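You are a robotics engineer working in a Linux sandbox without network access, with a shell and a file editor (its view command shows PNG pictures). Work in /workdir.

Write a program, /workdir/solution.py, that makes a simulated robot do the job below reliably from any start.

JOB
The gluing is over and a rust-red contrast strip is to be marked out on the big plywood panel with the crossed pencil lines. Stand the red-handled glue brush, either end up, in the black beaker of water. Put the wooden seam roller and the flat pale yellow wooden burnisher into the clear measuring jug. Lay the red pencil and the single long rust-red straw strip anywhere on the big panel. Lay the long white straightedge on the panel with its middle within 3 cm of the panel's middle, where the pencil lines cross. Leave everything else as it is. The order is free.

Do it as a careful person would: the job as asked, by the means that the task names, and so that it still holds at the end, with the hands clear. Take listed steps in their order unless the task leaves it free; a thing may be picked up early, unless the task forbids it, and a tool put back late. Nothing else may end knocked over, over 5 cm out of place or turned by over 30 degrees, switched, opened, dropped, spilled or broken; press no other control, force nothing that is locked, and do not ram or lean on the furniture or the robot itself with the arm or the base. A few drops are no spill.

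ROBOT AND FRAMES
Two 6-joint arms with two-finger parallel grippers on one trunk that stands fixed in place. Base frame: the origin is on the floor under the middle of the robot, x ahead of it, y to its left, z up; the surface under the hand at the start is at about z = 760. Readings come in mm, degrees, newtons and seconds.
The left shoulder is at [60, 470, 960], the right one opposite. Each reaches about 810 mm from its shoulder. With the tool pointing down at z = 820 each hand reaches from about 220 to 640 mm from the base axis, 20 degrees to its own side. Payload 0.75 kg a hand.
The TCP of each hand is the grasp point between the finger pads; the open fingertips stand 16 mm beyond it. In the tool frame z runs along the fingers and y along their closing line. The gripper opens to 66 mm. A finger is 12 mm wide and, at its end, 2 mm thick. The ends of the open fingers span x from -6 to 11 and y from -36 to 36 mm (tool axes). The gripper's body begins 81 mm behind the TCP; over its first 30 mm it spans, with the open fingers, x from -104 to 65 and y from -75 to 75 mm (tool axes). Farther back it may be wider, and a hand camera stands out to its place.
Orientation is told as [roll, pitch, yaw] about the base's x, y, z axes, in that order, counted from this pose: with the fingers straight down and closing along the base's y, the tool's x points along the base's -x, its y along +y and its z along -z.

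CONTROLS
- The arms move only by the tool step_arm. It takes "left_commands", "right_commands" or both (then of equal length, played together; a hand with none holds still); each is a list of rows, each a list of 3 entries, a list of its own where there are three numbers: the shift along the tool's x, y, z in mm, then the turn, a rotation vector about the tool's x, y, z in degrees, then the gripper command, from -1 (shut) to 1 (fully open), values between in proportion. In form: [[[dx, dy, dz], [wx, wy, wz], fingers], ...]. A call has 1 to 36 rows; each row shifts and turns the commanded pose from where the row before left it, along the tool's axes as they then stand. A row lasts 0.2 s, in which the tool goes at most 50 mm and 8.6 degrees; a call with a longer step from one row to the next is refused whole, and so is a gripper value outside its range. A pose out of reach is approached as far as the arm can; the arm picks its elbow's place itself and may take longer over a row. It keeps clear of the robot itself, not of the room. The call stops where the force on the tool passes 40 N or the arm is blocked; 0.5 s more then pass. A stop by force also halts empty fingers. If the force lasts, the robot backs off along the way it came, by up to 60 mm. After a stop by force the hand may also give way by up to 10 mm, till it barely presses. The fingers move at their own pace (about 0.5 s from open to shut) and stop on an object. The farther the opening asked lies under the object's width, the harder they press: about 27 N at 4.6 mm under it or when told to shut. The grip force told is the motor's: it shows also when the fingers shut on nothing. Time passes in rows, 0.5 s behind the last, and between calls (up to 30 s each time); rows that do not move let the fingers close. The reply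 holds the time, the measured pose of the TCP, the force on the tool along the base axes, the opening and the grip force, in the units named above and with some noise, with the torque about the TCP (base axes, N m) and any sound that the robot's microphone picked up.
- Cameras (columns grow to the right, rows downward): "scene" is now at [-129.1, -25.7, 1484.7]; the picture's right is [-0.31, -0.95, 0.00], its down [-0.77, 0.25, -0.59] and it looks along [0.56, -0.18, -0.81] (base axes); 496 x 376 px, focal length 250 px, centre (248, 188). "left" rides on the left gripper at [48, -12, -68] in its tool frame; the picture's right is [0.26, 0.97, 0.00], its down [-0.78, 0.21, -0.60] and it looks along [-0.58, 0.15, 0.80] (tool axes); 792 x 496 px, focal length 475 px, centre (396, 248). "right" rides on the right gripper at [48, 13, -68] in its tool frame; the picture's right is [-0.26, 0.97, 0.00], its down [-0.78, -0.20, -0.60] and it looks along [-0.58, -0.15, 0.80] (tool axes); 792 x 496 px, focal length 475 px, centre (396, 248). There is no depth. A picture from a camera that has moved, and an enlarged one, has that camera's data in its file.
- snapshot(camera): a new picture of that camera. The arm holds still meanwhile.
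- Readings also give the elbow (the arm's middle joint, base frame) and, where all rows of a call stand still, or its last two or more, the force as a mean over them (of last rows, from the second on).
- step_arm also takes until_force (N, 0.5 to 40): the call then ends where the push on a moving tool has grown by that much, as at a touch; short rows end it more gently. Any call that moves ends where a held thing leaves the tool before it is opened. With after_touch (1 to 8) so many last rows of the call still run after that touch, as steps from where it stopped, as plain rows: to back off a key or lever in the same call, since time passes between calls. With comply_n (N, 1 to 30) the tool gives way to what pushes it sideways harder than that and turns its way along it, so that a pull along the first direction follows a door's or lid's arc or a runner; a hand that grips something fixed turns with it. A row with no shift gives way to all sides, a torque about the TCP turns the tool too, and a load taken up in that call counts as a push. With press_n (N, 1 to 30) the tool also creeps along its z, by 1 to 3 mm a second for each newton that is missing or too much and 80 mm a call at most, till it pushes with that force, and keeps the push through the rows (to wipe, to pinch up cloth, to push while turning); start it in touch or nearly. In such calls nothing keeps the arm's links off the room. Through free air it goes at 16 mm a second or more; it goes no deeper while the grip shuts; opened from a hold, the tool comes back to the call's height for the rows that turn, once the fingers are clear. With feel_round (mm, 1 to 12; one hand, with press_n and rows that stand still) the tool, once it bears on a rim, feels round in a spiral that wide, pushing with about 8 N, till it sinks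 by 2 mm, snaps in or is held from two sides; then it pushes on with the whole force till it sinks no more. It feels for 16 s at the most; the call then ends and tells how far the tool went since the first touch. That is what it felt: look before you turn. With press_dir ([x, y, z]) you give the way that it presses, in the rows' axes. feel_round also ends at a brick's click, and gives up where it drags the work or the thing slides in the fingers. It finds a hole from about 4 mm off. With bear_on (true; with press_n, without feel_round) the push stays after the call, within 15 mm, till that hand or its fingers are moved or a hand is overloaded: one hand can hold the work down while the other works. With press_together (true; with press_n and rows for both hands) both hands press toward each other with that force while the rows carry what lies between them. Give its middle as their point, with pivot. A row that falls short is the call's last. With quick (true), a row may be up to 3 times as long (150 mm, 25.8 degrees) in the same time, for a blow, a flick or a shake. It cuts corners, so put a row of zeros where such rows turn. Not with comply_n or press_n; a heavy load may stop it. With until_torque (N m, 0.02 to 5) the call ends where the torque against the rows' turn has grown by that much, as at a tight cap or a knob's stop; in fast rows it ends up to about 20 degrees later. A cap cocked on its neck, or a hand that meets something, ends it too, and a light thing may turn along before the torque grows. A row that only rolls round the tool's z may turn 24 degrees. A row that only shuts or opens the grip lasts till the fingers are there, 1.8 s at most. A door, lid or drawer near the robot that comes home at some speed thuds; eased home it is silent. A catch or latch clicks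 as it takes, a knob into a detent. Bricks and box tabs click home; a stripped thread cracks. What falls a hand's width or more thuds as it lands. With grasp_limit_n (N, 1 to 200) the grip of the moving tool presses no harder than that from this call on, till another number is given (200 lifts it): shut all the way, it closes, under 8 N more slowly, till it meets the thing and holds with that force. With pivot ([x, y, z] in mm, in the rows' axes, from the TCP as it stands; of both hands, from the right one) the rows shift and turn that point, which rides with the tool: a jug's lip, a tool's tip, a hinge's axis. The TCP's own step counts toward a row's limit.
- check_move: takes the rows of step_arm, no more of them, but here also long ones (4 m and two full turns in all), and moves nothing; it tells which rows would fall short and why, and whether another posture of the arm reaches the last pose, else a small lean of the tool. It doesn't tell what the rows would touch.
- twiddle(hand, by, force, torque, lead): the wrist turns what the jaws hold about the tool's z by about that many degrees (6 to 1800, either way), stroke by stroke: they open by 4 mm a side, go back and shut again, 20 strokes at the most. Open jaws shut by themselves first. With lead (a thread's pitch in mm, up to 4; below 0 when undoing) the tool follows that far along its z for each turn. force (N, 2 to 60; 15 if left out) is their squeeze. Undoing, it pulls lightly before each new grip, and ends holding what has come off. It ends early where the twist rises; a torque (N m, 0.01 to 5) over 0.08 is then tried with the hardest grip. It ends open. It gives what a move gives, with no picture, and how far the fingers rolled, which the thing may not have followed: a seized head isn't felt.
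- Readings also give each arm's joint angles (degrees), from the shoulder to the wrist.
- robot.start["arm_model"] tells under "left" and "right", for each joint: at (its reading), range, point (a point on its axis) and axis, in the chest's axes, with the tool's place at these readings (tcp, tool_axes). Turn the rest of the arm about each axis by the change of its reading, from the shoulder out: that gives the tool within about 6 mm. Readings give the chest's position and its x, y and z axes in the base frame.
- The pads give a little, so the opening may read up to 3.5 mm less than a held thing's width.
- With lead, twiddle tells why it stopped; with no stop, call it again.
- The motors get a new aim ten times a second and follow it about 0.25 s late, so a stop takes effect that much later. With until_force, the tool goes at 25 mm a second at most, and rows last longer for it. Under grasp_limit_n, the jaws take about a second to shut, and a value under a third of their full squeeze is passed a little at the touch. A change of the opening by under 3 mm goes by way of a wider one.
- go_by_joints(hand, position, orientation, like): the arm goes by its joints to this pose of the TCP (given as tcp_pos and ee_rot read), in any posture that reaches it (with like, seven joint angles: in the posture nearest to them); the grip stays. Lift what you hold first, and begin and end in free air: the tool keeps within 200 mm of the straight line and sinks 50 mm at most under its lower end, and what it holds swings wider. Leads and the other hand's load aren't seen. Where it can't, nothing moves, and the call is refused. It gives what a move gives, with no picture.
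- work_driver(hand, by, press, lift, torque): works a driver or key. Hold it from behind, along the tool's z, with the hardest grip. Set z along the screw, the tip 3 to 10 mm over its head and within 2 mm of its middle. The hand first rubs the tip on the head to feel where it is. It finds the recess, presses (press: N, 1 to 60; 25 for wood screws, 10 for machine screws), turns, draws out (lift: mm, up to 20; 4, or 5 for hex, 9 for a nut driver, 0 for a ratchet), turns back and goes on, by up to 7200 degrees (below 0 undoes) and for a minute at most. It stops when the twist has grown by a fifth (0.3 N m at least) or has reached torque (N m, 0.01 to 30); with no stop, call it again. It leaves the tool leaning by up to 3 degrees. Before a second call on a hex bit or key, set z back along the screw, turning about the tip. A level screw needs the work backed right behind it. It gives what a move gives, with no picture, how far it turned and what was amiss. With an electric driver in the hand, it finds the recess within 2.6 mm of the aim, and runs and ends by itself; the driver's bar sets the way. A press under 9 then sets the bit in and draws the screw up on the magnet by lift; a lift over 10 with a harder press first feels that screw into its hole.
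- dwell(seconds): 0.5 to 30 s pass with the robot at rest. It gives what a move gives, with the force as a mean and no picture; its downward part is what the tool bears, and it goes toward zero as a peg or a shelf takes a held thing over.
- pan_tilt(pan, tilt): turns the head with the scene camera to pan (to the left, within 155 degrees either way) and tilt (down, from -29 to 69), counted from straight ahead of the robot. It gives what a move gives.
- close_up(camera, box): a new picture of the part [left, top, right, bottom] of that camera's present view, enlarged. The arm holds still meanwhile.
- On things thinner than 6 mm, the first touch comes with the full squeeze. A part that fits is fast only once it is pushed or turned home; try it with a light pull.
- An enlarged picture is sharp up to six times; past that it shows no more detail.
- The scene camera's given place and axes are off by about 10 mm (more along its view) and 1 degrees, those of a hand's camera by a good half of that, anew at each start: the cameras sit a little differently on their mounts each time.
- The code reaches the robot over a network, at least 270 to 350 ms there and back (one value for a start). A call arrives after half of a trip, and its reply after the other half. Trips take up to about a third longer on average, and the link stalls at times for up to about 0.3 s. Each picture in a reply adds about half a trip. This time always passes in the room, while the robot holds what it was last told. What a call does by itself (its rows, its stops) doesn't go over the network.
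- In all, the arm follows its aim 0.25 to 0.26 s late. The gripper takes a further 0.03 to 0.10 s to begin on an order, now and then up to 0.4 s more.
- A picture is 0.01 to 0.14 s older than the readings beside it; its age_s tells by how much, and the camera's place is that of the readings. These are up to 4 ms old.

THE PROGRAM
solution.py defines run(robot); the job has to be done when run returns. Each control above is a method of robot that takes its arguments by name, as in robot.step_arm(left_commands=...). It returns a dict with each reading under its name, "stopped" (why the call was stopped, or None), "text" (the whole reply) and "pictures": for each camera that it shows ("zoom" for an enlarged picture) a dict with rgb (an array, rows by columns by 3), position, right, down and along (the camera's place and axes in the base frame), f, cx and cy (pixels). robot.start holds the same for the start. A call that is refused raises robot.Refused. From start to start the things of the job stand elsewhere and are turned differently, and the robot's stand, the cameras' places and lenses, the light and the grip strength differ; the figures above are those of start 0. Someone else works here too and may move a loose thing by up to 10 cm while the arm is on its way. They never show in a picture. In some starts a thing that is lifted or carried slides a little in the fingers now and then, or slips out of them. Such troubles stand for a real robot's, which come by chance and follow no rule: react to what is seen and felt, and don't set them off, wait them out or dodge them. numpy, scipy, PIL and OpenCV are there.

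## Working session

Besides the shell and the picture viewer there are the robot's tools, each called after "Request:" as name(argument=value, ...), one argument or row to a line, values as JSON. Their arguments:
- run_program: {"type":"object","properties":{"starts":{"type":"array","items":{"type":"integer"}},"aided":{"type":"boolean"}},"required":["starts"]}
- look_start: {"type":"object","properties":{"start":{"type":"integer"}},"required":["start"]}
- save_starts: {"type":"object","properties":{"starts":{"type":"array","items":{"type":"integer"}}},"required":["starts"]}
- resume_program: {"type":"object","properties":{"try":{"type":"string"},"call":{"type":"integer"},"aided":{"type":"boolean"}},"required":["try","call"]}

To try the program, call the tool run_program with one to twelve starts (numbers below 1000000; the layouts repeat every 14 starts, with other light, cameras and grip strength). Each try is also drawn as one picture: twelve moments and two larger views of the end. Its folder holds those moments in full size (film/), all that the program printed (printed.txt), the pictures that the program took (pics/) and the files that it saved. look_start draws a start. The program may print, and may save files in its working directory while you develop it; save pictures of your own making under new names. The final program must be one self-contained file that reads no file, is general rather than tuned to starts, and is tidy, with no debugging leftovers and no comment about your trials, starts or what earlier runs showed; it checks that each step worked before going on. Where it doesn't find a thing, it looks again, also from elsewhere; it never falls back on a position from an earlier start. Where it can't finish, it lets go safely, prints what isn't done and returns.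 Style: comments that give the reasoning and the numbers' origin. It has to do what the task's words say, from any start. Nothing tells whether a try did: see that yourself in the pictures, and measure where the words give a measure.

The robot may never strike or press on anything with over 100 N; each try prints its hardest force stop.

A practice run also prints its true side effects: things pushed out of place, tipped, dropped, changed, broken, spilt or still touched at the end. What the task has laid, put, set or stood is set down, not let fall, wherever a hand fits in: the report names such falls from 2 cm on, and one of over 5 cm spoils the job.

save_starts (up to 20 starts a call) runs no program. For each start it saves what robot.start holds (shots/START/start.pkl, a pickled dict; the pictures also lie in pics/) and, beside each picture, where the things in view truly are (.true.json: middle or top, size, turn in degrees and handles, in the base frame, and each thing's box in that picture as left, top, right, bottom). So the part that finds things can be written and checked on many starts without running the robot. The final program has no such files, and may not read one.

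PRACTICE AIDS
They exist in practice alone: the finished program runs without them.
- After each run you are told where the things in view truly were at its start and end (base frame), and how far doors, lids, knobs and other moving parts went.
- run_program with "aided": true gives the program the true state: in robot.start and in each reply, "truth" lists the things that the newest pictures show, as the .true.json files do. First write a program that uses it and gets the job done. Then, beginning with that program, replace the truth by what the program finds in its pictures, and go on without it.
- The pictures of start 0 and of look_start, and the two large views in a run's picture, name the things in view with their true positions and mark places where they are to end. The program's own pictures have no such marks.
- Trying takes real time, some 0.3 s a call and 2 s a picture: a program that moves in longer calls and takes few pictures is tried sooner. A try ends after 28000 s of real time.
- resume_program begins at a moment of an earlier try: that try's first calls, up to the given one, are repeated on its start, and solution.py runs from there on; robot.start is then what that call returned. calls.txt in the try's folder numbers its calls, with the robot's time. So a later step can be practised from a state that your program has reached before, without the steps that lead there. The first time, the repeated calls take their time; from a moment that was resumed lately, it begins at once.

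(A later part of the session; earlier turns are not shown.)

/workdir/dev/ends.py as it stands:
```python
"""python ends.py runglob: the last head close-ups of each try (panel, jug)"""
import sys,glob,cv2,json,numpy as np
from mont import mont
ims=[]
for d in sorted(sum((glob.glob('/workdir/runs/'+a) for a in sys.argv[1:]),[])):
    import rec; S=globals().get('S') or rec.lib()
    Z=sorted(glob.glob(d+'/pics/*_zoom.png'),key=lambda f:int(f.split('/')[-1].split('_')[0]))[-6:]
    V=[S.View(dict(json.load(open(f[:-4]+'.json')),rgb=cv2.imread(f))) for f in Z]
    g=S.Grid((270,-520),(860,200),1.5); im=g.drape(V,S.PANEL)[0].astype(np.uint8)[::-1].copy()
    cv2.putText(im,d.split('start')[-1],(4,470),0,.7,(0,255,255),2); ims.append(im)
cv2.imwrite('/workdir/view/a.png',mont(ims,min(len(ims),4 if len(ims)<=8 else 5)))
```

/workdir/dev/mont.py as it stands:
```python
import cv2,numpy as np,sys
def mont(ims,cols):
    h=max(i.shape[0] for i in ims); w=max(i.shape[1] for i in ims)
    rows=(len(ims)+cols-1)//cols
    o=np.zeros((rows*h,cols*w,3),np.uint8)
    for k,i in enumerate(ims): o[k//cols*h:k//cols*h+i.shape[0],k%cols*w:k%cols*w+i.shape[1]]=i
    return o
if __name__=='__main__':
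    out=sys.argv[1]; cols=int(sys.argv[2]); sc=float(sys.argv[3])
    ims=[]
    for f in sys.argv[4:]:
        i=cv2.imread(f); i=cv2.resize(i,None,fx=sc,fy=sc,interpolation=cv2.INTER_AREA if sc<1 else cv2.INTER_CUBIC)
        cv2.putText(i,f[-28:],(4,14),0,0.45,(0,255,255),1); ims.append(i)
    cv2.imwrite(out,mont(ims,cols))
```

Request:
run_program(
  starts=[84,85,86,87,88,89,90,91,92,93,95,96],
)

```text
start 84: the program ran to its end; ended at 606 s after 268 calls; force stops 0; side effects: none; picture: runs/022_start84/film.png
truly, at the start (base frame, mm): red glue brush middle [512.0, -262.0, 773.0], turned 168.0 degrees; black mixing beaker middle [350.0, -320.0, 803.0], turned 90.0 degrees; wooden seam roller middle [541.0, -144.0, 782.0], turned 90.0 degrees; measuring jug middle [355.0, 90.0, 832.0], turned -180.0 degrees; boxwood burnisher middle [367.0, -131.0, 772.0], turned 160.0 degrees; pencil middle [464.0, -478.0, 764.0], turned 168.0 degrees; pencilled plywood panel middle [549.0, -151.0, 765.0], turned 135.0 degrees; rust stock straw middle [450.0, -480.0, 760.0], its own corners [[590.0, -478.0, 762.0], [310.0, -472.0, 760.0], [310.0, -481.0, 760.0], [590.0, -487.0, 761.0]], 100% lying open; white straightedge middle [601.0, -50.0, 773.0], turned 90.0 degrees; press hand wheel middle [441.0, 585.0, 1016.0], turned to 0.0 degrees (shut 0.0, open 2088.0); mint nozzle cap middle [350.0, 300.0, 919.0], turned 90.0 degrees; press platen middle [435.0, 585.0, 858.0], slid to 0.0 (shut 0.0, open 58.0); white glue bottle middle [350.0, 300.0, 833.0], turned 90.0 degrees; trimmed straw wedge middle [404.0, -217.0, 769.0], its own corners [[478.0, -207.0, 769.0], [329.0, -222.0, 769.0], [330.0, -230.0, 769.0], [478.0, -208.0, 769.0]],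 100% lying open; seam roller wheel middle [475.0, -150.0, 784.0], turned to -2.9 degrees (shut 0.0, open 360.0)
truly, at the end (base frame, mm): red glue brush middle [338.0, -298.0, 843.0], turned -65.0 degrees; black mixing beaker middle [350.0, -320.0, 803.0], turned 90.0 degrees; wooden seam roller middle [372.0, 100.0, 833.0], turned 139.0 degrees; measuring jug middle [355.0, 90.0, 832.0], turned -180.0 degrees; boxwood burnisher middle [362.0, 127.0, 838.0], turned -113.0 degrees; pencil middle [518.0, -259.0, 773.0], turned -168.0 degrees; pencilled plywood panel middle [549.0, -151.0, 765.0], turned 135.0 degrees; rust stock straw middle [524.0, -209.0, 772.0], its own corners [[661.0, -180.0, 769.0], [386.0, -231.0, 769.0], [388.0, -239.0, 773.0], [662.0, -189.0, 769.0]], 100% lying open; white straightedge middle [544.0, -151.0, 773.0], turned 94.0 degrees; press hand wheel middle [441.0, 585.0, 1016.0], turned to 0.0 degrees (shut 0.0, open 2088.0); mint nozzle cap middle [350.0, 300.0, 919.0], turned 90.0 degrees; press platen middle [435.0, 585.0, 858.0], slid to 0.0 (shut 0.0, open 58.0); small hammer middle [454.0, -605.0, 771.0], turned 28.0 degrees; white glue bottle middle [350.0, 300.0, 833.0], turned 90.0 degrees; trimmed straw wedge middle [404.0, -217.0, 769.0], its own corners [[478.0, -207.0, 769.0], [329.0, -222.0, 769.0], [330.0, -231.0, 769.0], [478.0, -209.0, 769.0]], 100% lying open; masking tape roll middle [700.0, -460.0, 886.0], turned 70.0 degrees
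truly, parts that move: press hand wheel turns from 0 (shut) to 2088 (open) degrees: 0 at the start, 0 to 0 on the way, 0 at the end; press platen slides from 0 (shut) to 58 (open) mm: 0 at the start, 0 to 0 on the way, 0 at the end; seam roller wheel turns from 0 (shut) to 360 (open) degrees: -2.9 at the start, -80.4 to -2.6 on the way, -80.4 at the end
Looking again: the glue brush slipped out
All six things are in their places.

start 85: the program ran to its end; ended at 599 s after 272 calls; force stops 0; side effects: none; picture: runs/022_start85/film.png
truly, at the start (base frame, mm): red glue brush middle [563.0, -330.0, 773.0], turned 96.0 degrees; black mixing beaker middle [400.0, -370.0, 803.0], turned 90.0 degrees; wooden seam roller middle [591.0, -194.0, 782.0], turned 90.0 degrees; measuring jug middle [405.0, 40.0, 832.0], turned -180.0 degrees; boxwood burnisher middle [610.0, -133.0, 773.0], turned 167.0 degrees; pencil middle [497.0, -516.0, 764.0], turned -17.0 degrees; pencilled plywood panel middle [599.0, -201.0, 765.0], turned 135.0 degrees; rust stock straw middle [500.0, -530.0, 761.0], its own corners [[640.0, -529.0, 762.0], [360.0, -521.0, 760.0], [360.0, -530.0, 760.0], [640.0, -538.0, 762.0]], 100% lying open; white straightedge middle [572.0, -70.0, 773.0], turned 90.0 degrees; press hand wheel middle [491.0, 535.0, 1016.0], turned to 0.0 degrees (shut 0.0, open 2088.0); press platen middle [485.0, 535.0, 858.0], slid to 0.0 (shut 0.0, open 58.0); mint nozzle cap middle [400.0, 250.0, 919.0], turned 90.0 degrees; white glue bottle middle [400.0, 250.0, 833.0], turned 90.0 degrees; trimmed straw wedge middle [454.0, -267.0, 769.0], its own corners [[528.0, -257.0, 769.0], [379.0, -272.0, 769.0], [380.0, -280.0, 769.0], [528.0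, -258.0, 769.0]], 100% lying open; seam roller wheel middle [525.0, -200.0, 784.0], turned to -2.9 degrees (shut 0.0, open 360.0)
truly, at the end (base frame, mm): red glue brush middle [405.0, -345.0, 843.0], turned -101.0 degrees; black mixing beaker middle [400.0, -370.0, 803.0], turned 90.0 degrees; wooden seam roller middle [424.0, 50.0, 834.0], turned 169.0 degrees; measuring jug middle [405.0, 40.0, 832.0], turned 180.0 degrees; boxwood burnisher middle [405.0, 70.0, 835.0], turned -123.0 degrees; pencil middle [560.0, -303.0, 773.0], turned 3.0 degrees; pencilled plywood panel middle [600.0, -200.0, 765.0], turned 135.0 degrees; rust stock straw middle [562.0, -252.0, 773.0], its own corners [[701.0, -247.0, 770.0], [423.0, -247.0, 769.0], [423.0, -256.0, 769.0], [701.0, -256.0, 769.0]], 100% lying open; white straightedge middle [603.0, -197.0, 773.0], turned 90.0 degrees; press hand wheel middle [491.0, 535.0, 1016.0], turned to 0.0 degrees (shut 0.0, open 2088.0); press platen middle [485.0, 535.0, 858.0], slid to 0.0 (shut 0.0, open 58.0); mint nozzle cap middle [400.0, 250.0, 919.0], turned 90.0 degrees; white glue bottle middle [400.0, 250.0, 833.0], turned 90.0 degrees; small hammer middle [504.0, -655.0, 771.0], turned 28.0 degrees; trimmed straw wedge middle [456.0, -267.0, 769.0], its own corners [[531.0, -259.0, 769.0], [381.0, -271.0, 769.0], [382.0, -279.0, 769.0], [531.0, -260.0, 769.0]], 100% lying open
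truly, parts that move: press hand wheel turns from 0 (shut) to 2088 (open) degrees: 0 at the start, 0 to 0 on the way, 0 at the end; press platen slides from 0 (shut) to 58 (open) mm: 0 at the start, 0 to 0 on the way, 0 at the end; seam roller wheel turns from 0 (shut) to 360 (open) degrees: -2.9 at the start, -102.8 to -1.8 on the way, -102.8 at the end
All six things are in their places.

start 86: the program ran to its end; ended at 821 s after 363 calls; force stops 0; side effects: none; picture: runs/022_start86/film.png
truly, at the start (base frame, mm): red glue brush middle [523.0, -297.0, 773.0], turned 0.0 degrees; black mixing beaker middle [400.0, -370.0, 803.0], turned 90.0 degrees; wooden seam roller middle [591.0, -194.0, 782.0], turned 90.0 degrees; measuring jug middle [405.0, 40.0, 832.0], turned -180.0 degrees; boxwood burnisher middle [433.0, -238.0, 774.0], turned 180.0 degrees; pencil middle [498.0, -513.0, 764.0], turned -177.0 degrees; pencilled plywood panel middle [599.0, -201.0, 765.0], turned 135.0 degrees; rust stock straw middle [500.0, -530.0, 760.0], its own corners [[640.0, -528.0, 760.0], [360.0, -522.0, 760.0], [360.0, -531.0, 760.0], [640.0, -537.0, 760.0]], 100% lying open; white straightedge middle [482.0, -147.0, 773.0], turned 90.0 degrees; mint nozzle cap middle [400.0, 250.0, 919.0], turned 90.0 degrees; white glue bottle middle [400.0, 250.0, 833.0], turned 90.0 degrees; masking tape roll middle [556.0, 40.0, 814.0], turned -70.0 degrees; masking tape roll middle [556.0, 39.0, 778.0], turned 160.0 degrees; straw sliver middle [575.0, 46.0, 761.0], its own corners [[587.0, 24.0, 760.0], [569.0, 71.0, 760.0], [563.0, 68.0, 760.0], [581.0, 22.0, 760.0]], 100% lying open
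truly, at the end (base frame, mm): red glue brush middle [393.0, -345.0, 843.0], turned -74.0 degrees; black mixing beaker middle [400.0, -370.0, 803.0], turned 90.0 degrees; wooden seam roller middle [424.0, 48.0, 834.0], turned 152.0 degrees; measuring jug middle [405.0, 40.0, 832.0], turned 180.0 degrees; boxwood burnisher middle [411.0, 70.0, 834.0], turned -137.0 degrees; pencil middle [549.0, -305.0, 773.0], turned -177.0 degrees; pencilled plywood panel middle [599.0, -201.0, 765.0], turned 135.0 degrees; rust stock straw middle [545.0, -248.0, 775.0], its own corners [[684.0, -243.0, 780.0], [407.0, -253.0, 787.0], [406.0, -245.0, 781.0], [683.0, -235.0, 777.0]], 100% lying open; white straightedge middle [591.0, -200.0, 773.0], turned 90.0 degrees; mint nozzle cap middle [400.0, 250.0, 919.0], turned 90.0 degrees; white glue bottle middle [400.0, 250.0, 833.0], turned 90.0 degrees; small hammer middle [504.0, -655.0, 771.0], turned 28.0 degrees; press hand wheel middle [491.0, 535.0, 1016.0], turned to 0.0 degrees (shut 0.0, open 2088.0); trimmed straw wedge middle [454.0, -273.0, 769.0], its own corners [[529.0, -275.0, 769.0], [379.0, -267.0, 769.0], [379.0, -275.0, 769.0], [529.0, -276.0, 769.0]], 100% lying open
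truly, parts that move: press hand wheel turns from 0 (shut) to 2088 (open) degrees: 0 at the start, 0 to 0 on the way, 0 at the end; seam roller wheel turns from 0 (shut) to 360 (open) degrees: -2.9 at the start, -134.4 to 1.6 on the way, -134.3 at the end
All six things are in their places.

start 87: the program ran to its end; ended at 635 s after 273 calls; force stops 0; side effects: none; picture: runs/022_start87/film.png
truly, at the start (base frame, mm): red glue brush middle [576.0, -327.0, 773.0], turned -5.0 degrees; black mixing beaker middle [400.0, -420.0, 803.0], turned 90.0 degrees; wooden seam roller middle [591.0, -244.0, 782.0], turned 90.0 degrees; measuring jug middle [405.0, -10.0, 832.0], turned -180.0 degrees; boxwood burnisher middle [418.0, -234.0, 772.0], turned -10.0 degrees; pencil middle [583.0, -570.0, 764.0], turned -159.0 degrees; pencilled plywood panel middle [599.0, -251.0, 765.0], turned 135.0 degrees; rust stock straw middle [500.0, -580.0, 761.0], its own corners [[640.0, -578.0, 762.0], [360.0, -572.0, 760.0], [360.0, -581.0, 760.0], [640.0, -587.0, 762.0]], 100% lying open; white straightedge middle [572.0, -120.0, 773.0], turned 90.0 degrees; press hand wheel middle [491.0, 485.0, 1016.0], turned to 0.0 degrees (shut 0.0, open 2088.0); press platen middle [485.0, 485.0, 858.0], slid to 0.0 (shut 0.0, open 58.0); mint nozzle cap middle [400.0, 200.0, 919.0], turned 90.0 degrees; trimmed straw wedge middle [454.0, -317.0, 769.0], its own corners [[528.0, -307.0, 769.0], [379.0, -322.0, 769.0], [380.0, -330.0, 769.0], [528.0, -308.0, 769.0]], 100% lying open; white glue bottle middle [400.0, 200.0, 833.0], turned 90.0 degrees
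truly, at the end (base frame, mm): red glue brush middle [400.0, -395.0, 843.0], turned -90.0 degrees; black mixing beaker middle [400.0, -420.0, 803.0], turned 90.0 degrees; wooden seam roller middle [432.0, -3.0, 830.0], turned 89.0 degrees; measuring jug middle [405.0, -10.0, 832.0], turned -180.0 degrees; boxwood burnisher middle [411.0, 2.0, 826.0], turned 27.0 degrees; pencil middle [535.0, -352.0, 773.0], turned 177.0 degrees; pencilled plywood panel middle [599.0, -251.0, 765.0], turned 135.0 degrees; rust stock straw middle [550.0, -300.0, 772.0], its own corners [[689.0, -306.0, 769.0], [412.0, -282.0, 773.0], [411.0, -290.0, 775.0], [688.0, -314.0, 771.0]], 100% lying open; white straightedge middle [601.0, -250.0, 773.0], turned 90.0 degrees; press hand wheel middle [491.0, 485.0, 1016.0], turned to 0.0 degrees (shut 0.0, open 2088.0); press platen middle [485.0, 485.0, 858.0], slid to 0.0 (shut 0.0, open 58.0); mint nozzle cap middle [400.0, 200.0, 919.0], turned 90.0 degrees; small hammer middle [504.0, -705.0, 771.0], turned 28.0 degrees; trimmed straw wedge middle [454.0, -318.0, 769.0], its own corners [[528.0, -309.0, 769.0], [379.0, -322.0, 769.0], [380.0, -330.0, 769.0], [529.0, -310.0, 769.0]], 100% lying open; white glue bottle middle [400.0, 200.0, 833.0], turned 90.0 degrees
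truly, parts that move: press hand wheel turns from 0 (shut) to 2088 (open) degrees: 0 at the start, 0 to 0 on the way, 0 at the end; press platen slides from 0 (shut) to 58 (open) mm: 0 at the start, 0 to 0 on the way, 0 at the end; seam roller wheel turns from 0 (shut) to 360 (open) degrees: -2.9 at the start, -141.6 to 11.9 on the way, -141.5 at the end
All six things are in their places.

start 88: the program ran to its end; ended at 596 s after 257 calls; force stops 0; side effects: none; picture: runs/022_start88/film.png
truly, at the start (base frame, mm): red glue brush middle [509.0, -267.0, 773.0], turned -78.0 degrees; black mixing beaker middle [350.0, -320.0, 803.0], turned 90.0 degrees; wooden seam roller middle [541.0, -144.0, 782.0], turned 90.0 degrees; measuring jug middle [355.0, 90.0, 832.0], turned -180.0 degrees; boxwood burnisher middle [366.0, -110.0, 764.0], turned -148.0 degrees; pencil middle [495.0, -417.0, 764.0], turned 172.0 degrees; pencilled plywood panel middle [549.0, -151.0, 765.0], turned 135.0 degrees; rust stock straw middle [450.0, -480.0, 760.0], its own corners [[590.0, -478.0, 760.0], [310.0, -472.0, 760.0], [310.0, -481.0, 760.0], [590.0, -487.0, 760.0]], 100% lying open; white straightedge middle [522.0, -20.0, 773.0], turned 90.0 degrees; press hand wheel middle [441.0, 585.0, 1016.0], turned to 0.0 degrees (shut 0.0, open 2088.0); mint nozzle cap middle [350.0, 300.0, 919.0], turned 90.0 degrees; press platen middle [435.0, 585.0, 858.0], slid to 0.0 (shut 0.0, open 58.0); white glue bottle middle [350.0, 300.0, 833.0], turned 90.0 degrees; trimmed straw wedge middle [404.0, -217.0, 769.0], its own corners [[478.0, -207.0, 769.0], [329.0, -222.0, 769.0], [330.0, -230.0, 769.0], [478.0, -208.0, 769.0]], 100% lying open; seam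 roller wheel middle [475.0, -150.0, 784.0], turned to -2.9 degrees (shut 0.0, open 360.0); veneer slip middle [590.0, -360.0, 760.0], turned 145.0 degrees
truly, at the end (base frame, mm): red glue brush middle [356.0, -295.0, 842.0], turned -103.0 degrees; black mixing beaker middle [350.0, -320.0, 803.0], turned 90.0 degrees; wooden seam roller middle [372.0, 100.0, 832.0], turned 134.0 degrees; measuring jug middle [355.0, 90.0, 832.0], turned 179.0 degrees; boxwood burnisher middle [412.0, 85.0, 837.0], turned 47.0 degrees; pencil middle [507.0, -259.0, 773.0], turned 4.0 degrees; pencilled plywood panel middle [549.0, -151.0, 765.0], turned 135.0 degrees; rust stock straw middle [501.0, -210.0, 773.0], its own corners [[640.0, -210.0, 770.0], [364.0, -226.0, 769.0], [364.0, -229.0, 778.0], [639.0, -218.0, 774.0]], 100% lying open; white straightedge middle [551.0, -149.0, 773.0], turned 90.0 degrees; press hand wheel middle [441.0, 585.0, 1016.0], turned to 0.0 degrees (shut 0.0, open 2088.0); mint nozzle cap middle [350.0, 300.0, 919.0], turned 90.0 degrees; press platen middle [435.0, 585.0, 858.0], slid to 0.0 (shut 0.0, open 58.0); white glue bottle middle [350.0, 300.0, 833.0], turned 90.0 degrees; small hammer middle [454.0, -605.0, 771.0], turned 28.0 degrees; white glue dish middle [570.0, 250.0, 774.0], turned 90.0 degrees; golden straw coaster middle [675.0, 530.0, 765.0], turned 92.0 degrees
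truly, parts that move: press hand wheel turns from 0 (shut) to 2088 (open) degrees: 0 at the start, 0 to 0 on the way, 0 at the end; press platen slides from 0 (shut) to 58 (open) mm: 0 at the start, 0 to 0 on the way, 0 at the end; seam roller wheel turns from 0 (shut) to 360 (open) degrees: -2.9 at the start, -66.7 to -2.9 on the way, -66.7 at the end
All six things are in their places.

start 89: the program ran to its end; ended at 623 s after 271 calls; force stops 0; side effects: none; picture: runs/022_start89/film.png
truly, at the start (base frame, mm): red glue brush middle [482.0, -300.0, 773.0], turned -6.0 degrees; black mixing beaker middle [350.0, -370.0, 803.0], turned 90.0 degrees; wooden seam roller middle [541.0, -194.0, 782.0], turned 90.0 degrees; measuring jug middle [355.0, 40.0, 832.0], turned 180.0 degrees; boxwood burnisher middle [343.0, -157.0, 764.0], turned -148.0 degrees; pencil middle [504.0, -515.0, 764.0], turned -10.0 degrees; pencilled plywood panel middle [549.0, -201.0, 765.0], turned 135.0 degrees; rust stock straw middle [450.0, -530.0, 761.0], its own corners [[590.0, -529.0, 760.0], [310.0, -522.0, 760.0], [310.0, -531.0, 760.0], [590.0, -538.0, 760.0]], 100% lying open; white straightedge middle [467.0, -62.0, 771.0], turned 90.0 degrees; press hand wheel middle [441.0, 535.0, 1016.0], turned to 0.0 degrees (shut 0.0, open 2088.0); press platen middle [435.0, 535.0, 858.0], slid to 0.0 (shut 0.0, open 58.0); mint nozzle cap middle [350.0, 250.0, 919.0], turned 90.0 degrees; trimmed straw wedge middle [404.0, -267.0, 769.0], its own corners [[478.0, -257.0, 769.0], [329.0, -272.0, 769.0], [330.0, -281.0, 769.0], [478.0, -258.0, 769.0]], 100% lying open; white glue bottle middle [350.0, 250.0, 833.0], turned 90.0 degrees; masking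 tape roll middle [700.0, -510.0, 886.0], turned 70.0 degrees; seam roller wheel middle [475.0, -200.0, 784.0], turned to -2.3 degrees (shut 0.0, open 360.0)
truly, at the end (base frame, mm): red glue brush middle [343.0, -345.0, 843.0], turned -75.0 degrees; black mixing beaker middle [350.0, -370.0, 803.0], turned 90.0 degrees; wooden seam roller middle [364.0, 48.0, 833.0], turned -178.0 degrees; measuring jug middle [356.0, 40.0, 832.0], turned 180.0 degrees; boxwood burnisher middle [377.0, 24.0, 826.0], turned 29.0 degrees; pencil middle [497.0, -306.0, 773.0], turned -2.0 degrees; pencilled plywood panel middle [549.0, -202.0, 765.0], turned 135.0 degrees; rust stock straw middle [501.0, -255.0, 773.0], its own corners [[640.0, -257.0, 769.0], [362.0, -249.0, 769.0], [362.0, -257.0, 772.0], [640.0, -266.0, 769.0]], 100% lying open; white straightedge middle [549.0, -200.0, 773.0], turned 91.0 degrees; press hand wheel middle [441.0, 535.0, 1016.0], turned to 0.0 degrees (shut 0.0, open 2088.0); press platen middle [435.0, 535.0, 858.0], slid to 0.0 (shut 0.0, open 58.0); mint nozzle cap middle [350.0, 250.0, 919.0], turned 90.0 degrees; white glue bottle middle [350.0, 250.0, 833.0], turned 90.0 degrees; small hammer middle [454.0, -655.0, 771.0], turned 28.0 degrees; trimmed straw wedge middle [404.0, -268.0, 769.0], its own corners [[478.0, -258.0, 769.0], [329.0, -273.0, 769.0], [330.0, -281.0, 769.0], [478.0, -259.0, 769.0]], 100% lying open; golden straw coaster middle [675.0, 480.0, 765.0], turned 92.0 degrees
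truly, parts that move: press hand wheel turns from 0 (shut) to 2088 (open) degrees: 0 at the start, 0 to 0 on the way, 0 at the end; press platen slides from 0 (shut) to 58 (open) mm: 0 at the start, 0 to 0 on the way, 0 at the end; seam roller wheel turns from 0 (shut) to 360 (open) degrees: -2.3 at the start, -86.4 to -2.3 on the way, -86.3 at the end
All six things are in their places.

start 90: the program ran to its end; ended at 604 s after 257 calls; force stops 0; side effects: none; picture: runs/022_start90/film.png
truly, at the start (base frame, mm): red glue brush middle [460.0, -320.0, 773.0], turned -172.0 degrees; black mixing beaker middle [350.0, -420.0, 803.0], turned 90.0 degrees; wooden seam roller middle [541.0, -244.0, 782.0], turned 90.0 degrees; measuring jug middle [355.0, -10.0, 832.0], turned 180.0 degrees; boxwood burnisher middle [391.0, -223.0, 773.0], turned 139.0 degrees; pencil middle [484.0, -571.0, 764.0], turned 165.0 degrees; pencilled plywood panel middle [549.0, -251.0, 765.0], turned 135.0 degrees; rust stock straw middle [450.0, -580.0, 760.0], its own corners [[590.0, -578.0, 760.0], [310.0, -573.0, 760.0], [310.0, -582.0, 760.0], [590.0, -587.0, 760.0]], 100% lying open; white straightedge middle [559.0, -120.0, 773.0], turned 90.0 degrees; press hand wheel middle [441.0, 485.0, 1016.0], turned to 0.0 degrees (shut 0.0, open 2088.0); press platen middle [435.0, 485.0, 858.0], slid to 0.0 (shut 0.0, open 58.0); mint nozzle cap middle [350.0, 200.0, 919.0], turned 90.0 degrees; trimmed straw wedge middle [404.0, -317.0, 769.0], its own corners [[478.0, -307.0, 769.0], [329.0, -322.0, 769.0], [330.0, -330.0, 769.0], [478.0, -309.0, 769.0]], 100% lying open; seam roller wheel middle [475.0, -250.0, 784.0], turned to -2.9 degrees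 (shut 0.0, open 360.0); white glue bottle middle [350.0, 200.0, 833.0], turned 90.0 degrees
truly, at the end (base frame, mm): red glue brush middle [341.0, -396.0, 843.0], turned -70.0 degrees; black mixing beaker middle [350.0, -420.0, 803.0], turned 90.0 degrees; wooden seam roller middle [367.0, -1.0, 834.0], turned -171.0 degrees; measuring jug middle [355.0, -10.0, 832.0], turned 180.0 degrees; boxwood burnisher middle [411.0, -16.0, 838.0], turned 145.0 degrees; pencil middle [500.0, -358.0, 773.0], turned -180.0 degrees; pencilled plywood panel middle [549.0, -251.0, 765.0], turned 135.0 degrees; rust stock straw middle [502.0, -310.0, 774.0], its own corners [[640.0, -315.0, 777.0], [365.0, -324.0, 779.0], [365.0, -322.0, 770.0], [640.0, -310.0, 769.0]], 100% lying open; white straightedge middle [548.0, -248.0, 773.0], turned 91.0 degrees; press hand wheel middle [441.0, 485.0, 1016.0], turned to 0.0 degrees (shut 0.0, open 2088.0); press platen middle [435.0, 485.0, 858.0], slid to 0.0 (shut 0.0, open 58.0); mint nozzle cap middle [350.0, 200.0, 919.0], turned 90.0 degrees; small hammer middle [454.0, -705.0, 771.0], turned 28.0 degrees; trimmed straw wedge middle [404.0, -317.0, 769.0], its own corners [[478.0, -311.0, 769.0], [328.0, -318.0, 769.0], [329.0, -326.0, 769.0], [478.0, -312.0, 769.0]], 100% lying open; white glue bottle middle [350.0, 200.0, 833.0], turned 90.0 degrees
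truly, parts that move: press hand wheel turns from 0 (shut) to 2088 (open) degrees: 0 at the start, 0 to 0 on the way, 0 at the end; press platen slides from 0 (shut) to 58 (open) mm: 0 at the start, 0 to 0 on the way, 0 at the end; seam roller wheel turns from 0 (shut) to 360 (open) degrees: -2.9 at the start, -2.9 to 279.9 on the way, 191.2 at the end
Looking again: the seam roller is not where it was seen
All six things are in their places.

start 91: the program ran to its end; ended at 758 s after 326 calls; force stops 0; side effects: none; picture: runs/022_start91/film.png
truly, at the start (base frame, mm): red glue brush middle [496.0, -388.0, 764.0], turned 162.0 degrees; black mixing beaker middle [350.0, -320.0, 803.0], turned 90.0 degrees; wooden seam roller middle [541.0, -144.0, 782.0], turned 90.0 degrees; measuring jug middle [355.0, 90.0, 832.0], turned -180.0 degrees; boxwood burnisher middle [342.0, -83.0, 769.0], turned 125.0 degrees; pencil middle [400.0, -482.0, 764.0], turned -9.0 degrees; pencilled plywood panel middle [549.0, -151.0, 765.0], turned 135.0 degrees; rust stock straw middle [450.0, -480.0, 760.0], its own corners [[590.0, -478.0, 760.0], [310.0, -473.0, 760.0], [310.0, -482.0, 760.0], [590.0, -487.0, 760.0]], 100% lying open; white straightedge middle [532.0, -11.0, 773.0], turned 90.0 degrees; press hand wheel middle [441.0, 585.0, 1016.0], turned to 0.0 degrees (shut 0.0, open 2088.0); mint nozzle cap middle [350.0, 300.0, 919.0], turned 90.0 degrees; press platen middle [435.0, 585.0, 858.0], slid to 0.0 (shut 0.0, open 58.0); white glue bottle middle [350.0, 300.0, 833.0], turned 90.0 degrees; trimmed straw wedge middle [404.0, -217.0, 769.0], its own corners [[478.0, -207.0, 769.0], [329.0, -222.0, 769.0], [330.0, -230.0,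 769.0], [478.0, -208.0, 769.0]], 100% lying open; seam roller wheel middle [475.0, -150.0, 784.0], turned to -2.9 degrees (shut 0.0, open 360.0)
truly, at the end (base frame, mm): red glue brush middle [350.0, -295.0, 843.0], turned -89.0 degrees; black mixing beaker middle [350.0, -320.0, 803.0], turned 90.0 degrees; wooden seam roller middle [370.0, 99.0, 834.0], turned 176.0 degrees; measuring jug middle [355.0, 90.0, 832.0], turned -180.0 degrees; boxwood burnisher middle [381.0, 72.0, 828.0], turned 36.0 degrees; pencil middle [516.0, -108.0, 773.0], turned 12.0 degrees; pencilled plywood panel middle [549.0, -150.0, 765.0], turned 135.0 degrees; rust stock straw middle [538.0, -209.0, 772.0], its own corners [[672.0, -170.0, 769.0], [404.0, -248.0, 769.0], [407.0, -255.0, 775.0], [673.0, -179.0, 769.0]], 100% lying open; white straightedge middle [542.0, -152.0, 773.0], turned 101.0 degrees; press hand wheel middle [441.0, 585.0, 1016.0], turned to 0.0 degrees (shut 0.0, open 2088.0); mint nozzle cap middle [350.0, 300.0, 919.0], turned 90.0 degrees; small hammer middle [454.0, -605.0, 771.0], turned 28.0 degrees; press platen middle [435.0, 585.0, 858.0], slid to 0.0 (shut 0.0, open 58.0); white glue bottle middle [350.0, 300.0, 833.0], turned 90.0 degrees; masking tape roll middle [700.0, -460.0, 886.0], turned 70.0 degrees
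truly, parts that move: press hand wheel turns from 0 (shut) to 2088 (open) degrees: 0 at the start, 0 to 0 on the way, 0 at the end; press platen slides from 0 (shut) to 58 (open) mm: 0 at the start, 0 to 0 on the way, 0 at the end; seam roller wheel turns from 0 (shut) to 360 (open) degrees: -2.9 at the start, -119.2 to -2.9 on the way, -119.2 at the end
Looking again: the burnisher is not to be seen in the jug
Not done: burnisher

start 92: the program ran to its end; ended at 593 s after 257 calls; force stops 0; side effects: none; picture: runs/022_start92/film.png
truly, at the start (base frame, mm): red glue brush middle [452.0, -200.0, 773.0], turned -178.0 degrees; black mixing beaker middle [350.0, -320.0, 803.0], turned 90.0 degrees; wooden seam roller middle [541.0, -144.0, 782.0], turned 90.0 degrees; measuring jug middle [355.0, 90.0, 832.0], turned 180.0 degrees; boxwood burnisher middle [469.0, -103.0, 773.0], turned -3.0 degrees; pencil middle [474.0, -428.0, 764.0], turned 20.0 degrees; pencilled plywood panel middle [549.0, -151.0, 765.0], turned 135.0 degrees; rust stock straw middle [450.0, -480.0, 760.0], its own corners [[590.0, -479.0, 760.0], [310.0, -472.0, 760.0], [310.0, -481.0, 760.0], [590.0, -488.0, 760.0]], 100% lying open; white straightedge middle [529.0, -37.0, 773.0], turned 90.0 degrees; mint nozzle cap middle [350.0, 300.0, 919.0], turned 90.0 degrees; masking tape roll middle [506.0, 90.0, 814.0], turned -70.0 degrees; trimmed straw wedge middle [404.0, -217.0, 769.0], its own corners [[478.0, -207.0, 769.0], [329.0, -222.0, 769.0], [330.0, -231.0, 769.0], [478.0, -208.0, 769.0]], 100% lying open; straw sliver middle [504.0, 89.0, 787.0], its own corners [[524.0, 56.0, 760.0], [482.0, 118.0, 817.0], [485.0, 120.0, 817.0], [527.0,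 58.0, 760.0]], 100% lying open; white glue bottle middle [350.0, 300.0, 833.0], turned 90.0 degrees; masking tape roll middle [506.0, 89.0, 778.0], turned 160.0 degrees; seam roller wheel middle [475.0, -150.0, 784.0], turned to -2.9 degrees (shut 0.0, open 360.0)
truly, at the end (base frame, mm): red glue brush middle [348.0, -295.0, 843.0], turned -88.0 degrees; black mixing beaker middle [350.0, -320.0, 803.0], turned 90.0 degrees; wooden seam roller middle [377.0, 97.0, 834.0], turned 146.0 degrees; measuring jug middle [355.0, 90.0, 832.0], turned -180.0 degrees; boxwood burnisher middle [371.0, 121.0, 836.0], turned -133.0 degrees; pencil middle [498.0, -257.0, 773.0], turned 0.0 degrees; pencilled plywood panel middle [549.0, -151.0, 765.0], turned 135.0 degrees; rust stock straw middle [503.0, -199.0, 772.0], its own corners [[643.0, -196.0, 770.0], [364.0, -192.0, 770.0], [364.0, -201.0, 772.0], [643.0, -205.0, 769.0]], 100% lying open; white straightedge middle [543.0, -148.0, 773.0], turned 90.0 degrees; mint nozzle cap middle [350.0, 300.0, 919.0], turned 90.0 degrees; small hammer middle [454.0, -605.0, 771.0], turned 28.0 degrees; white glue bottle middle [350.0, 300.0, 833.0], turned 90.0 degrees; press hand wheel middle [441.0, 585.0, 1016.0], turned to 0.0 degrees (shut 0.0, open 2088.0); masking tape roll middle [700.0, -460.0, 886.0], turned 70.0 degrees; trimmed straw wedge middle [403.0, -217.0, 769.0], its own corners [[478.0, -207.0, 769.0], [329.0, -221.0, 769.0], [330.0, -230.0, 769.0], [478.0, -208.0, 769.0]], 100% lying open; veneer slip middle [590.0, -360.0, 760.0], turned 145.0 degrees
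truly, parts that move: seam roller wheel turns from 0 (shut) to 360 (open) degrees: -2.9 at the start, -153.6 to -2.9 on the way, -153.5 at the end; press hand wheel turns from 0 (shut) to 2088 (open) degrees: 0 at the start, 0 to 0 on the way, 0 at the end
Looking again: the straightedge is not where it was seen
All six things are in their places.

start 93: the program ran to its end; ended at 1177 s after 521 calls; force stops 0; side effects: none; picture: runs/022_start93/film.png
truly, at the start (base frame, mm): red glue brush middle [507.0, -243.0, 773.0], turned -3.0 degrees; black mixing beaker middle [350.0, -320.0, 803.0], turned 90.0 degrees; wooden seam roller middle [541.0, -144.0, 782.0], turned 90.0 degrees; measuring jug middle [355.0, 90.0, 832.0], turned 180.0 degrees; boxwood burnisher middle [381.0, -92.0, 769.0], turned -162.0 degrees; pencil middle [451.0, -481.0, 764.0], turned -1.0 degrees; pencilled plywood panel middle [549.0, -151.0, 765.0], turned 135.0 degrees; rust stock straw middle [450.0, -480.0, 760.0], its own corners [[590.0, -479.0, 762.0], [310.0, -472.0, 760.0], [310.0, -481.0, 760.0], [590.0, -488.0, 761.0]], 100% lying open; white straightedge middle [554.0, -12.0, 773.0], turned 90.0 degrees; press hand wheel middle [441.0, 585.0, 1016.0], turned to 0.0 degrees (shut 0.0, open 2088.0); mint nozzle cap middle [350.0, 300.0, 919.0], turned 90.0 degrees; press platen middle [435.0, 585.0, 858.0], slid to 0.0 (shut 0.0, open 58.0); white glue bottle middle [350.0, 300.0, 833.0], turned 90.0 degrees; trimmed straw wedge middle [404.0, -217.0, 769.0], its own corners [[478.0, -207.0, 769.0], [329.0, -222.0, 769.0], [330.0, -231.0, 769.0], [478.0, -208.0, 769.0]], 100% lying open; seam roller wheel middle [475.0, -150.0, 784.0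], turned to -2.9 degrees (shut 0.0, open 360.0)
truly, at the end (base frame, mm): red glue brush middle [345.0, -295.0, 843.0], turned -80.0 degrees; black mixing beaker middle [350.0, -320.0, 803.0], turned 90.0 degrees; wooden seam roller middle [366.0, 104.0, 834.0], turned 149.0 degrees; measuring jug middle [355.0, 90.0, 832.0], turned -180.0 degrees; boxwood burnisher middle [399.0, 100.0, 835.0], turned -115.0 degrees; pencil middle [486.0, -255.0, 773.0], turned -1.0 degrees; pencilled plywood panel middle [549.0, -151.0, 765.0], turned 135.0 degrees; rust stock straw middle [516.0, -200.0, 772.0], its own corners [[655.0, -192.0, 769.0], [377.0, -203.0, 769.0], [377.0, -212.0, 770.0], [655.0, -201.0, 769.0]], 100% lying open; white straightedge middle [539.0, -147.0, 773.0], turned 89.0 degrees; press hand wheel middle [441.0, 585.0, 1016.0], turned to 0.0 degrees (shut 0.0, open 2088.0); mint nozzle cap middle [350.0, 300.0, 919.0], turned 90.0 degrees; small hammer middle [454.0, -605.0, 771.0], turned 28.0 degrees; press platen middle [435.0, 585.0, 858.0], slid to 0.0 (shut 0.0, open 58.0); white glue bottle middle [350.0, 300.0, 833.0], turned 90.0 degrees; trimmed straw wedge middle [406.0, -231.0, 769.0], its own corners [[481.0, -240.0, 769.0], [332.0, -217.0, 769.0], [331.0, -225.0, 769.0], [481.0, -241.0, 769.0]], 100% lying open
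truly, parts that move: press hand wheel turns from 0 (shut) to 2088 (open) degrees: 0 at the start, 0 to 0 on the way, 0 at the end; press platen slides from 0 (shut) to 58 (open) mm: 0 at the start, 0 to 0 on the way, 0 at the end; seam roller wheel turns from 0 (shut) to 360 (open) degrees: -2.9 at the start, -157.3 to -1.2 on the way, -157.2 at the end
All six things are in their places.

start 95: the program ran to its end; ended at 713 s after 308 calls; force stops 0; side effects: none; picture: runs/022_start95/film.png
truly, at the start (base frame, mm): red glue brush middle [560.0, -306.0, 773.0], turned -23.0 degrees; black mixing beaker middle [400.0, -370.0, 803.0], turned 90.0 degrees; wooden seam roller middle [592.0, -193.0, 782.0], turned 90.0 degrees; measuring jug middle [413.0, 108.0, 832.0], turned -4.0 degrees; boxwood burnisher middle [502.0, -170.0, 774.0], turned 90.0 degrees; pencil middle [464.0, -495.0, 764.0], turned 177.0 degrees; pencilled plywood panel middle [599.0, -201.0, 765.0], turned 135.0 degrees; rust stock straw middle [500.0, -530.0, 760.0], its own corners [[640.0, -529.0, 760.0], [360.0, -522.0, 760.0], [360.0, -531.0, 760.0], [640.0, -538.0, 760.0]], 100% lying open; white straightedge middle [572.0, -70.0, 773.0], turned 90.0 degrees; press hand wheel middle [491.0, 535.0, 1016.0], turned to 0.0 degrees (shut 0.0, open 2088.0); press platen middle [485.0, 535.0, 858.0], slid to 0.0 (shut 0.0, open 58.0); mint nozzle cap middle [400.0, 250.0, 919.0], turned 90.0 degrees; trimmed straw wedge middle [454.0, -267.0, 769.0], its own corners [[528.0, -257.0, 769.0], [379.0, -272.0, 769.0], [380.0, -281.0, 769.0], [528.0, -258.0, 769.0]], 100% lying open; white glue bottle middle [400.0, 250.0, 833.0], turned 90.0 degrees; seam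 roller wheel middle [526.0, -199.0, 784.0], turned to -2.4 degrees (shut 0.0, open 360.0)
truly, at the end (base frame, mm): red glue brush middle [399.0, -345.0, 843.0], turned -87.0 degrees; black mixing beaker middle [400.0, -370.0, 803.0], turned 90.0 degrees; wooden seam roller middle [395.0, 119.0, 833.0], turned 156.0 degrees; measuring jug middle [413.0, 107.0, 832.0], turned -4.0 degrees; boxwood burnisher middle [409.0, 90.0, 828.0], turned 38.0 degrees; pencil middle [557.0, -310.0, 773.0], turned -174.0 degrees; pencilled plywood panel middle [600.0, -199.0, 765.0], turned 135.0 degrees; rust stock straw middle [555.0, -252.0, 772.0], its own corners [[695.0, -257.0, 769.0], [417.0, -238.0, 769.0], [416.0, -247.0, 771.0], [694.0, -266.0, 769.0]], 100% lying open; white straightedge middle [596.0, -198.0, 773.0], turned 91.0 degrees; press hand wheel middle [491.0, 535.0, 1016.0], turned to 0.0 degrees (shut 0.0, open 2088.0); press platen middle [485.0, 535.0, 858.0], slid to 0.0 (shut 0.0, open 58.0); mint nozzle cap middle [400.0, 250.0, 919.0], turned 90.0 degrees; white glue bottle middle [400.0, 250.0, 833.0], turned 90.0 degrees; small hammer middle [504.0, -655.0, 771.0], turned 28.0 degrees; trimmed straw wedge middle [455.0, -264.0, 769.0], its own corners [[529.0, -254.0, 769.0], [380.0, -269.0, 769.0], [381.0, -277.0, 769.0], [529.0, -255.0, 769.0]], 100% lying open
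truly, parts that move: press hand wheel turns from 0 (shut) to 2088 (open) degrees: 0 at the start, 0 to 0 on the way, 0 at the end; press platen slides from 0 (shut) to 58 (open) mm: 0 at the start, 0 to 0 on the way, 0 at the end; seam roller wheel turns from 0 (shut) to 360 (open) degrees: -2.4 at the start, -230.2 to -2.1 on the way, -229.8 at the end
All six things are in their places.

start 96: the program ran to its end; ended at 705 s after 319 calls; force stops 0; side effects: none; picture: runs/022_start96/film.png
truly, at the start (base frame, mm): red glue brush middle [540.0, -229.0, 773.0], turned -23.0 degrees; black mixing beaker middle [350.0, -320.0, 803.0], turned 90.0 degrees; wooden seam roller middle [541.0, -144.0, 782.0], turned 90.0 degrees; measuring jug middle [355.0, 90.0, 832.0], turned 180.0 degrees; boxwood burnisher middle [360.0, -148.0, 772.0], turned 141.0 degrees; pencil middle [365.0, -469.0, 764.0], turned 5.0 degrees; pencilled plywood panel middle [549.0, -151.0, 765.0], turned 135.0 degrees; rust stock straw middle [450.0, -480.0, 761.0], its own corners [[590.0, -479.0, 760.0], [310.0, -472.0, 760.0], [310.0, -481.0, 760.0], [590.0, -488.0, 760.0]], 100% lying open; white straightedge middle [611.0, -67.0, 773.0], turned 90.0 degrees; press hand wheel middle [441.0, 585.0, 1016.0], turned to 0.0 degrees (shut 0.0, open 2088.0); mint nozzle cap middle [350.0, 300.0, 919.0], turned 90.0 degrees; press platen middle [435.0, 585.0, 858.0], slid to 0.0 (shut 0.0, open 58.0); white glue bottle middle [350.0, 300.0, 833.0], turned 90.0 degrees; trimmed straw wedge middle [404.0, -217.0, 769.0], its own corners [[478.0, -207.0, 769.0], [329.0, -222.0, 769.0], [330.0, -231.0, 769.0], [478.0, -208.0, 769.0]], 100% lying open; seam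 roller wheel middle [475.0, -150.0, 784.0], turned to -2.9 degrees (shut 0.0, open 360.0)
truly, at the end (base frame, mm): red glue brush middle [341.0, -297.0, 843.0], turned -69.0 degrees; black mixing beaker middle [350.0, -320.0, 803.0], turned 90.0 degrees; wooden seam roller middle [371.0, 101.0, 833.0], turned 136.0 degrees; measuring jug middle [355.0, 90.0, 832.0], turned 180.0 degrees; boxwood burnisher middle [371.0, 128.0, 837.0], turned -156.0 degrees; pencil middle [504.0, -260.0, 773.0], turned 6.0 degrees; pencilled plywood panel middle [549.0, -151.0, 765.0], turned 135.0 degrees; rust stock straw middle [508.0, -197.0, 772.0], its own corners [[646.0, -180.0, 769.0], [369.0, -207.0, 769.0], [370.0, -216.0, 771.0], [647.0, -189.0, 769.0]], 100% lying open; white straightedge middle [544.0, -147.0, 773.0], turned 91.0 degrees; press hand wheel middle [441.0, 585.0, 1016.0], turned to 0.0 degrees (shut 0.0, open 2088.0); mint nozzle cap middle [350.0, 300.0, 919.0], turned 90.0 degrees; small hammer middle [454.0, -605.0, 771.0], turned 28.0 degrees; press platen middle [435.0, 585.0, 858.0], slid to 0.0 (shut 0.0, open 58.0); white glue bottle middle [350.0, 300.0, 833.0], turned 90.0 degrees; masking tape roll middle [700.0, -460.0, 886.0], turned 70.0 degrees; trimmed straw wedge middle [403.0, -219.0, 769.0], its own corners [[478.0, -212.0, 769.0], [328.0, -220.0, 769.0], [329.0, -229.0, 769.0], [478.0, -214.0, 769.0]], 100% lying open
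truly, parts that move: press hand wheel turns from 0 (shut) to 2088 (open) degrees: 0 at the start, 0 to 0 on the way, 0 at the end; press platen slides from 0 (shut) to 58 (open) mm: 0 at the start, 0 to 0 on the way, 0 at the end; seam roller wheel turns from 0 (shut) to 360 (open) degrees: -2.9 at the start, -123.9 to -0.9 on the way, -123.9 at the end
Looking again: the pencil slipped out
All six things are in their places.
```

```bash
cd /workdir; python dev/ends.py '022_*'; for s in 86 93; do echo == $s; grep -E "SETBACK|plan |replan|standing|grip|straw |things" runs/022_start$s/notes.txt | cut -c1-120 | tail -n +12; done; echo == 91; grep -E "SETBACK|standing|look for|again" runs/022_start91/notes.txt | cut -c1-120
```

```text
== 86
97 replan 10.8 [0.70 0.06 0.61 0.50 9.5 93 0.85 10.7 3.0 0.00]
105 SETBACK the seam roller slid in the fingers
108 replan 14.0 [0.00 -0.01 0.24 0.00 22 -32 9.2]
125 things [[pencil 0.90] [straw 0.90] [straight 0.89] [burnishe 0.89] [brush 0.85] [roller 0.80]]
125 straw 1 [[496 -527 760] -1.8 -203]
125 plan roller 8.6 [-61 32 -0.18 0.67 14.7 75 -10.3 -6.3 -9.6 0.00]
133 grip 21 22
153 standing roller 0.49 [6.6 2.0 831]
159 things [[pencil 0.91] [straw 0.89] [burnishe 0.89] [straight 0.89] [brush 0.85]]
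159 straw 1 [[496 -527 760] -1.8 -203]
159 plan burnishe 8.6 [13.1 0.07 -1.0 0.00 -74 -46 166]
167 grip 24 24
186 things [[pencil 0.91] [straw 0.89] [straight 0.89] [burnishe 0.86] [brush 0.85]]
186 straw 1 [[496 -527 760] -1.8 -204]
186 plan burnishe 9.1 [-62 22 -0.13 0.96 7.7 95 5.5 20 16.3 11.7]
194 grip 21 22
202 SETBACK the burnisher slid in the fingers
205 replan 10.0 [-3.7 -10.0 -0.05 0.47 6.8 65 37 -1.0 30 4.2]
223 standing burnishe 0.48 [-10.2 30 837]
229 things [[pencil 0.90] [straw 0.90] [straight 0.89] [brush 0.85]]
229 straw 1 [[496 -527 760] -1.8 -203]
229 plan brush 10.0 [-16.3 -0.17 -0.76 0.28 8.4 86 24 3.8 -9.5 0.00]
237 grip 13.4 12.4
257 standing brush 0.29 [-6.4 25 845]
263 things [[pencil 0.90] [straw 0.90] [straight 0.89]]
263 straw 1 [[496 -527 760] -1.8 -204]
263 plan straight 13.9 [-0.00 -16.0 -0.82 -0.01 -0.01 -0.01 0.11]
271 grip 40 40
286 things [[pencil 0.91] [straw 0.90] [straight 0.88]]
286 straw 1 [[496 -527 760] -1.8 -204]
286 plan straw -3.0 [4.6 0.03 -0.40 0.00 -26 -21 13.1]
286 plan pencil 14.0 [-0.79 0.19 0.04 0.00 -53 -107 0.05]
294 grip 6.0 7.6
309 things [[straw 0.89] [straight 0.88] [pencil 0.86]]
309 straw 1 [[496 -527 760] 178 -204]
309 plan straw 14.0 [1.3 1.2 1.0 0.00 -44 -55 4.9]
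313 seen straw 0.91 -0.22 0.56 -0.24
322 grip 1.3 9.0
337 things [[straight 0.87] [pencil 0.85] [straw 0.67]]
337 straw 1 [[559 -251 769] 14.1 14.0]
337 plan straw 12.1 [-0.21 0.06 -0.69 0.00 -45 -51 -9.6]
341 seen straw 0.60 9.2 -0.61 2.3
347 grip 1.7 9.0
362 things [[straight 0.88] [pencil 0.85] [straw 0.69]]
362 straw 1 [[554 -248 769] 2.6 24]
== 93
169 grip 21 22
191 standing burnishe 0.38 [26 4.2 847]
197 things [[brush 0.82] [pencil 0.79] [straw 0.65]]
212 plan brush 10.1 [-14.3 1.9 -0.85 0.70 9.6 97 3.6 6.6 -6.4 0.00]
220 grip 13.4 12.3
240 standing brush 0.35 [-5.0 26 843]
246 things [[pencil 0.79] [straw 0.66]]
261 plan straight 2.0 [-55 32 -0.59 6.9 0.90 -2.2 6.9]
261 plan pencil 14.0 [0.02 -0.07 0.70 0.00 -53 -107 -0.02]
269 grip 6.0 7.6
284 things [[straw 0.90] [pencil 0.76]]
305 straw 1 [[452 -475 760] -2.1 -204]
305 plan straight 7.3 [-34 13.6 0.67 8.1 -0.09 0.98 4.1]
314 grip 40 40
329 things [[straw 0.88] [pencil 0.77]]
341 straw 1 [[452 -475 760] -2.2 -204]
341 plan straight 10.0 [-1.2 40 0.49 1.6 -0.09 -0.05 0.12]
350 grip 39 40
365 things [[straw 0.89] [pencil 0.76]]
380 straw 1 [[452 -475 760] -2.1 -204]
380 plan straight 14.0 [0.03 12.4 -0.47 0.01 -0.50 0.45 -1.4]
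388 grip 40 40
403 things [[straw 0.88] [pencil 0.76]]
418 straw 1 [[452 -475 760] -2.2 -204]
418 plan straw 12.7 [0.05 -0.02 -0.42 0.00 -38 -49 7.5]
422 seen straw 0.96 -4.7 -0.59 0.19
431 grip 1.5 9.0
446 things [[pencil 0.77] [straw 0.65]]
458 straw 1 [[517 -195 769] 3.1 14.9]
458 plan straight 11.3 [-0.01 40 0.57 -0.00 -0.04 1.6 -3.6]
467 grip 40 40
482 things [[pencil 0.77] [straw 0.67]]
497 straw 1 [[518 -195 769] 3.2 14.3]
497 plan straight 10.2 [-18.6 -16.5 -0.88 0.01 0.19 0.26 -1.3]
505 grip 40 40
520 things [[pencil 0.76] [straw 0.67] [straight 0.50]]
520 straw 1 [[517 -194 769] 6.4 14.5]
== 91
95 standing roller 0.61 [5.7 5.2 831]
130 standing burnishe 0.09 [7.8 -20 837]
130 SETBACK the burnisher is not to be seen in the jug
139 look for burnishe None
142 look for burnishe None
145 look for burnishe None
148 look for burnishe None
151 look for burnishe None
154 look for burnishe None
157 look for burnishe 0.52
160 again 0.10
164 look for burnishe None
167 look for burnishe None
170 look for burnishe None
173 look for burnishe None
178 standing burnishe 0.09 [5.9 -21 841]
207 standing brush 0.38 [-0.58 26 844]
216 look for burnishe None
219 look for burnishe None
222 look for burnishe None
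225 look for burnishe None
228 look for burnishe None
231 look for burnishe None
234 look for burnishe None
237 look for burnishe None
240 look for burnishe None
243 look for burnishe None
246 look for burnishe None
251 standing burnishe 0.09 [7.5 -19.5 836]
```

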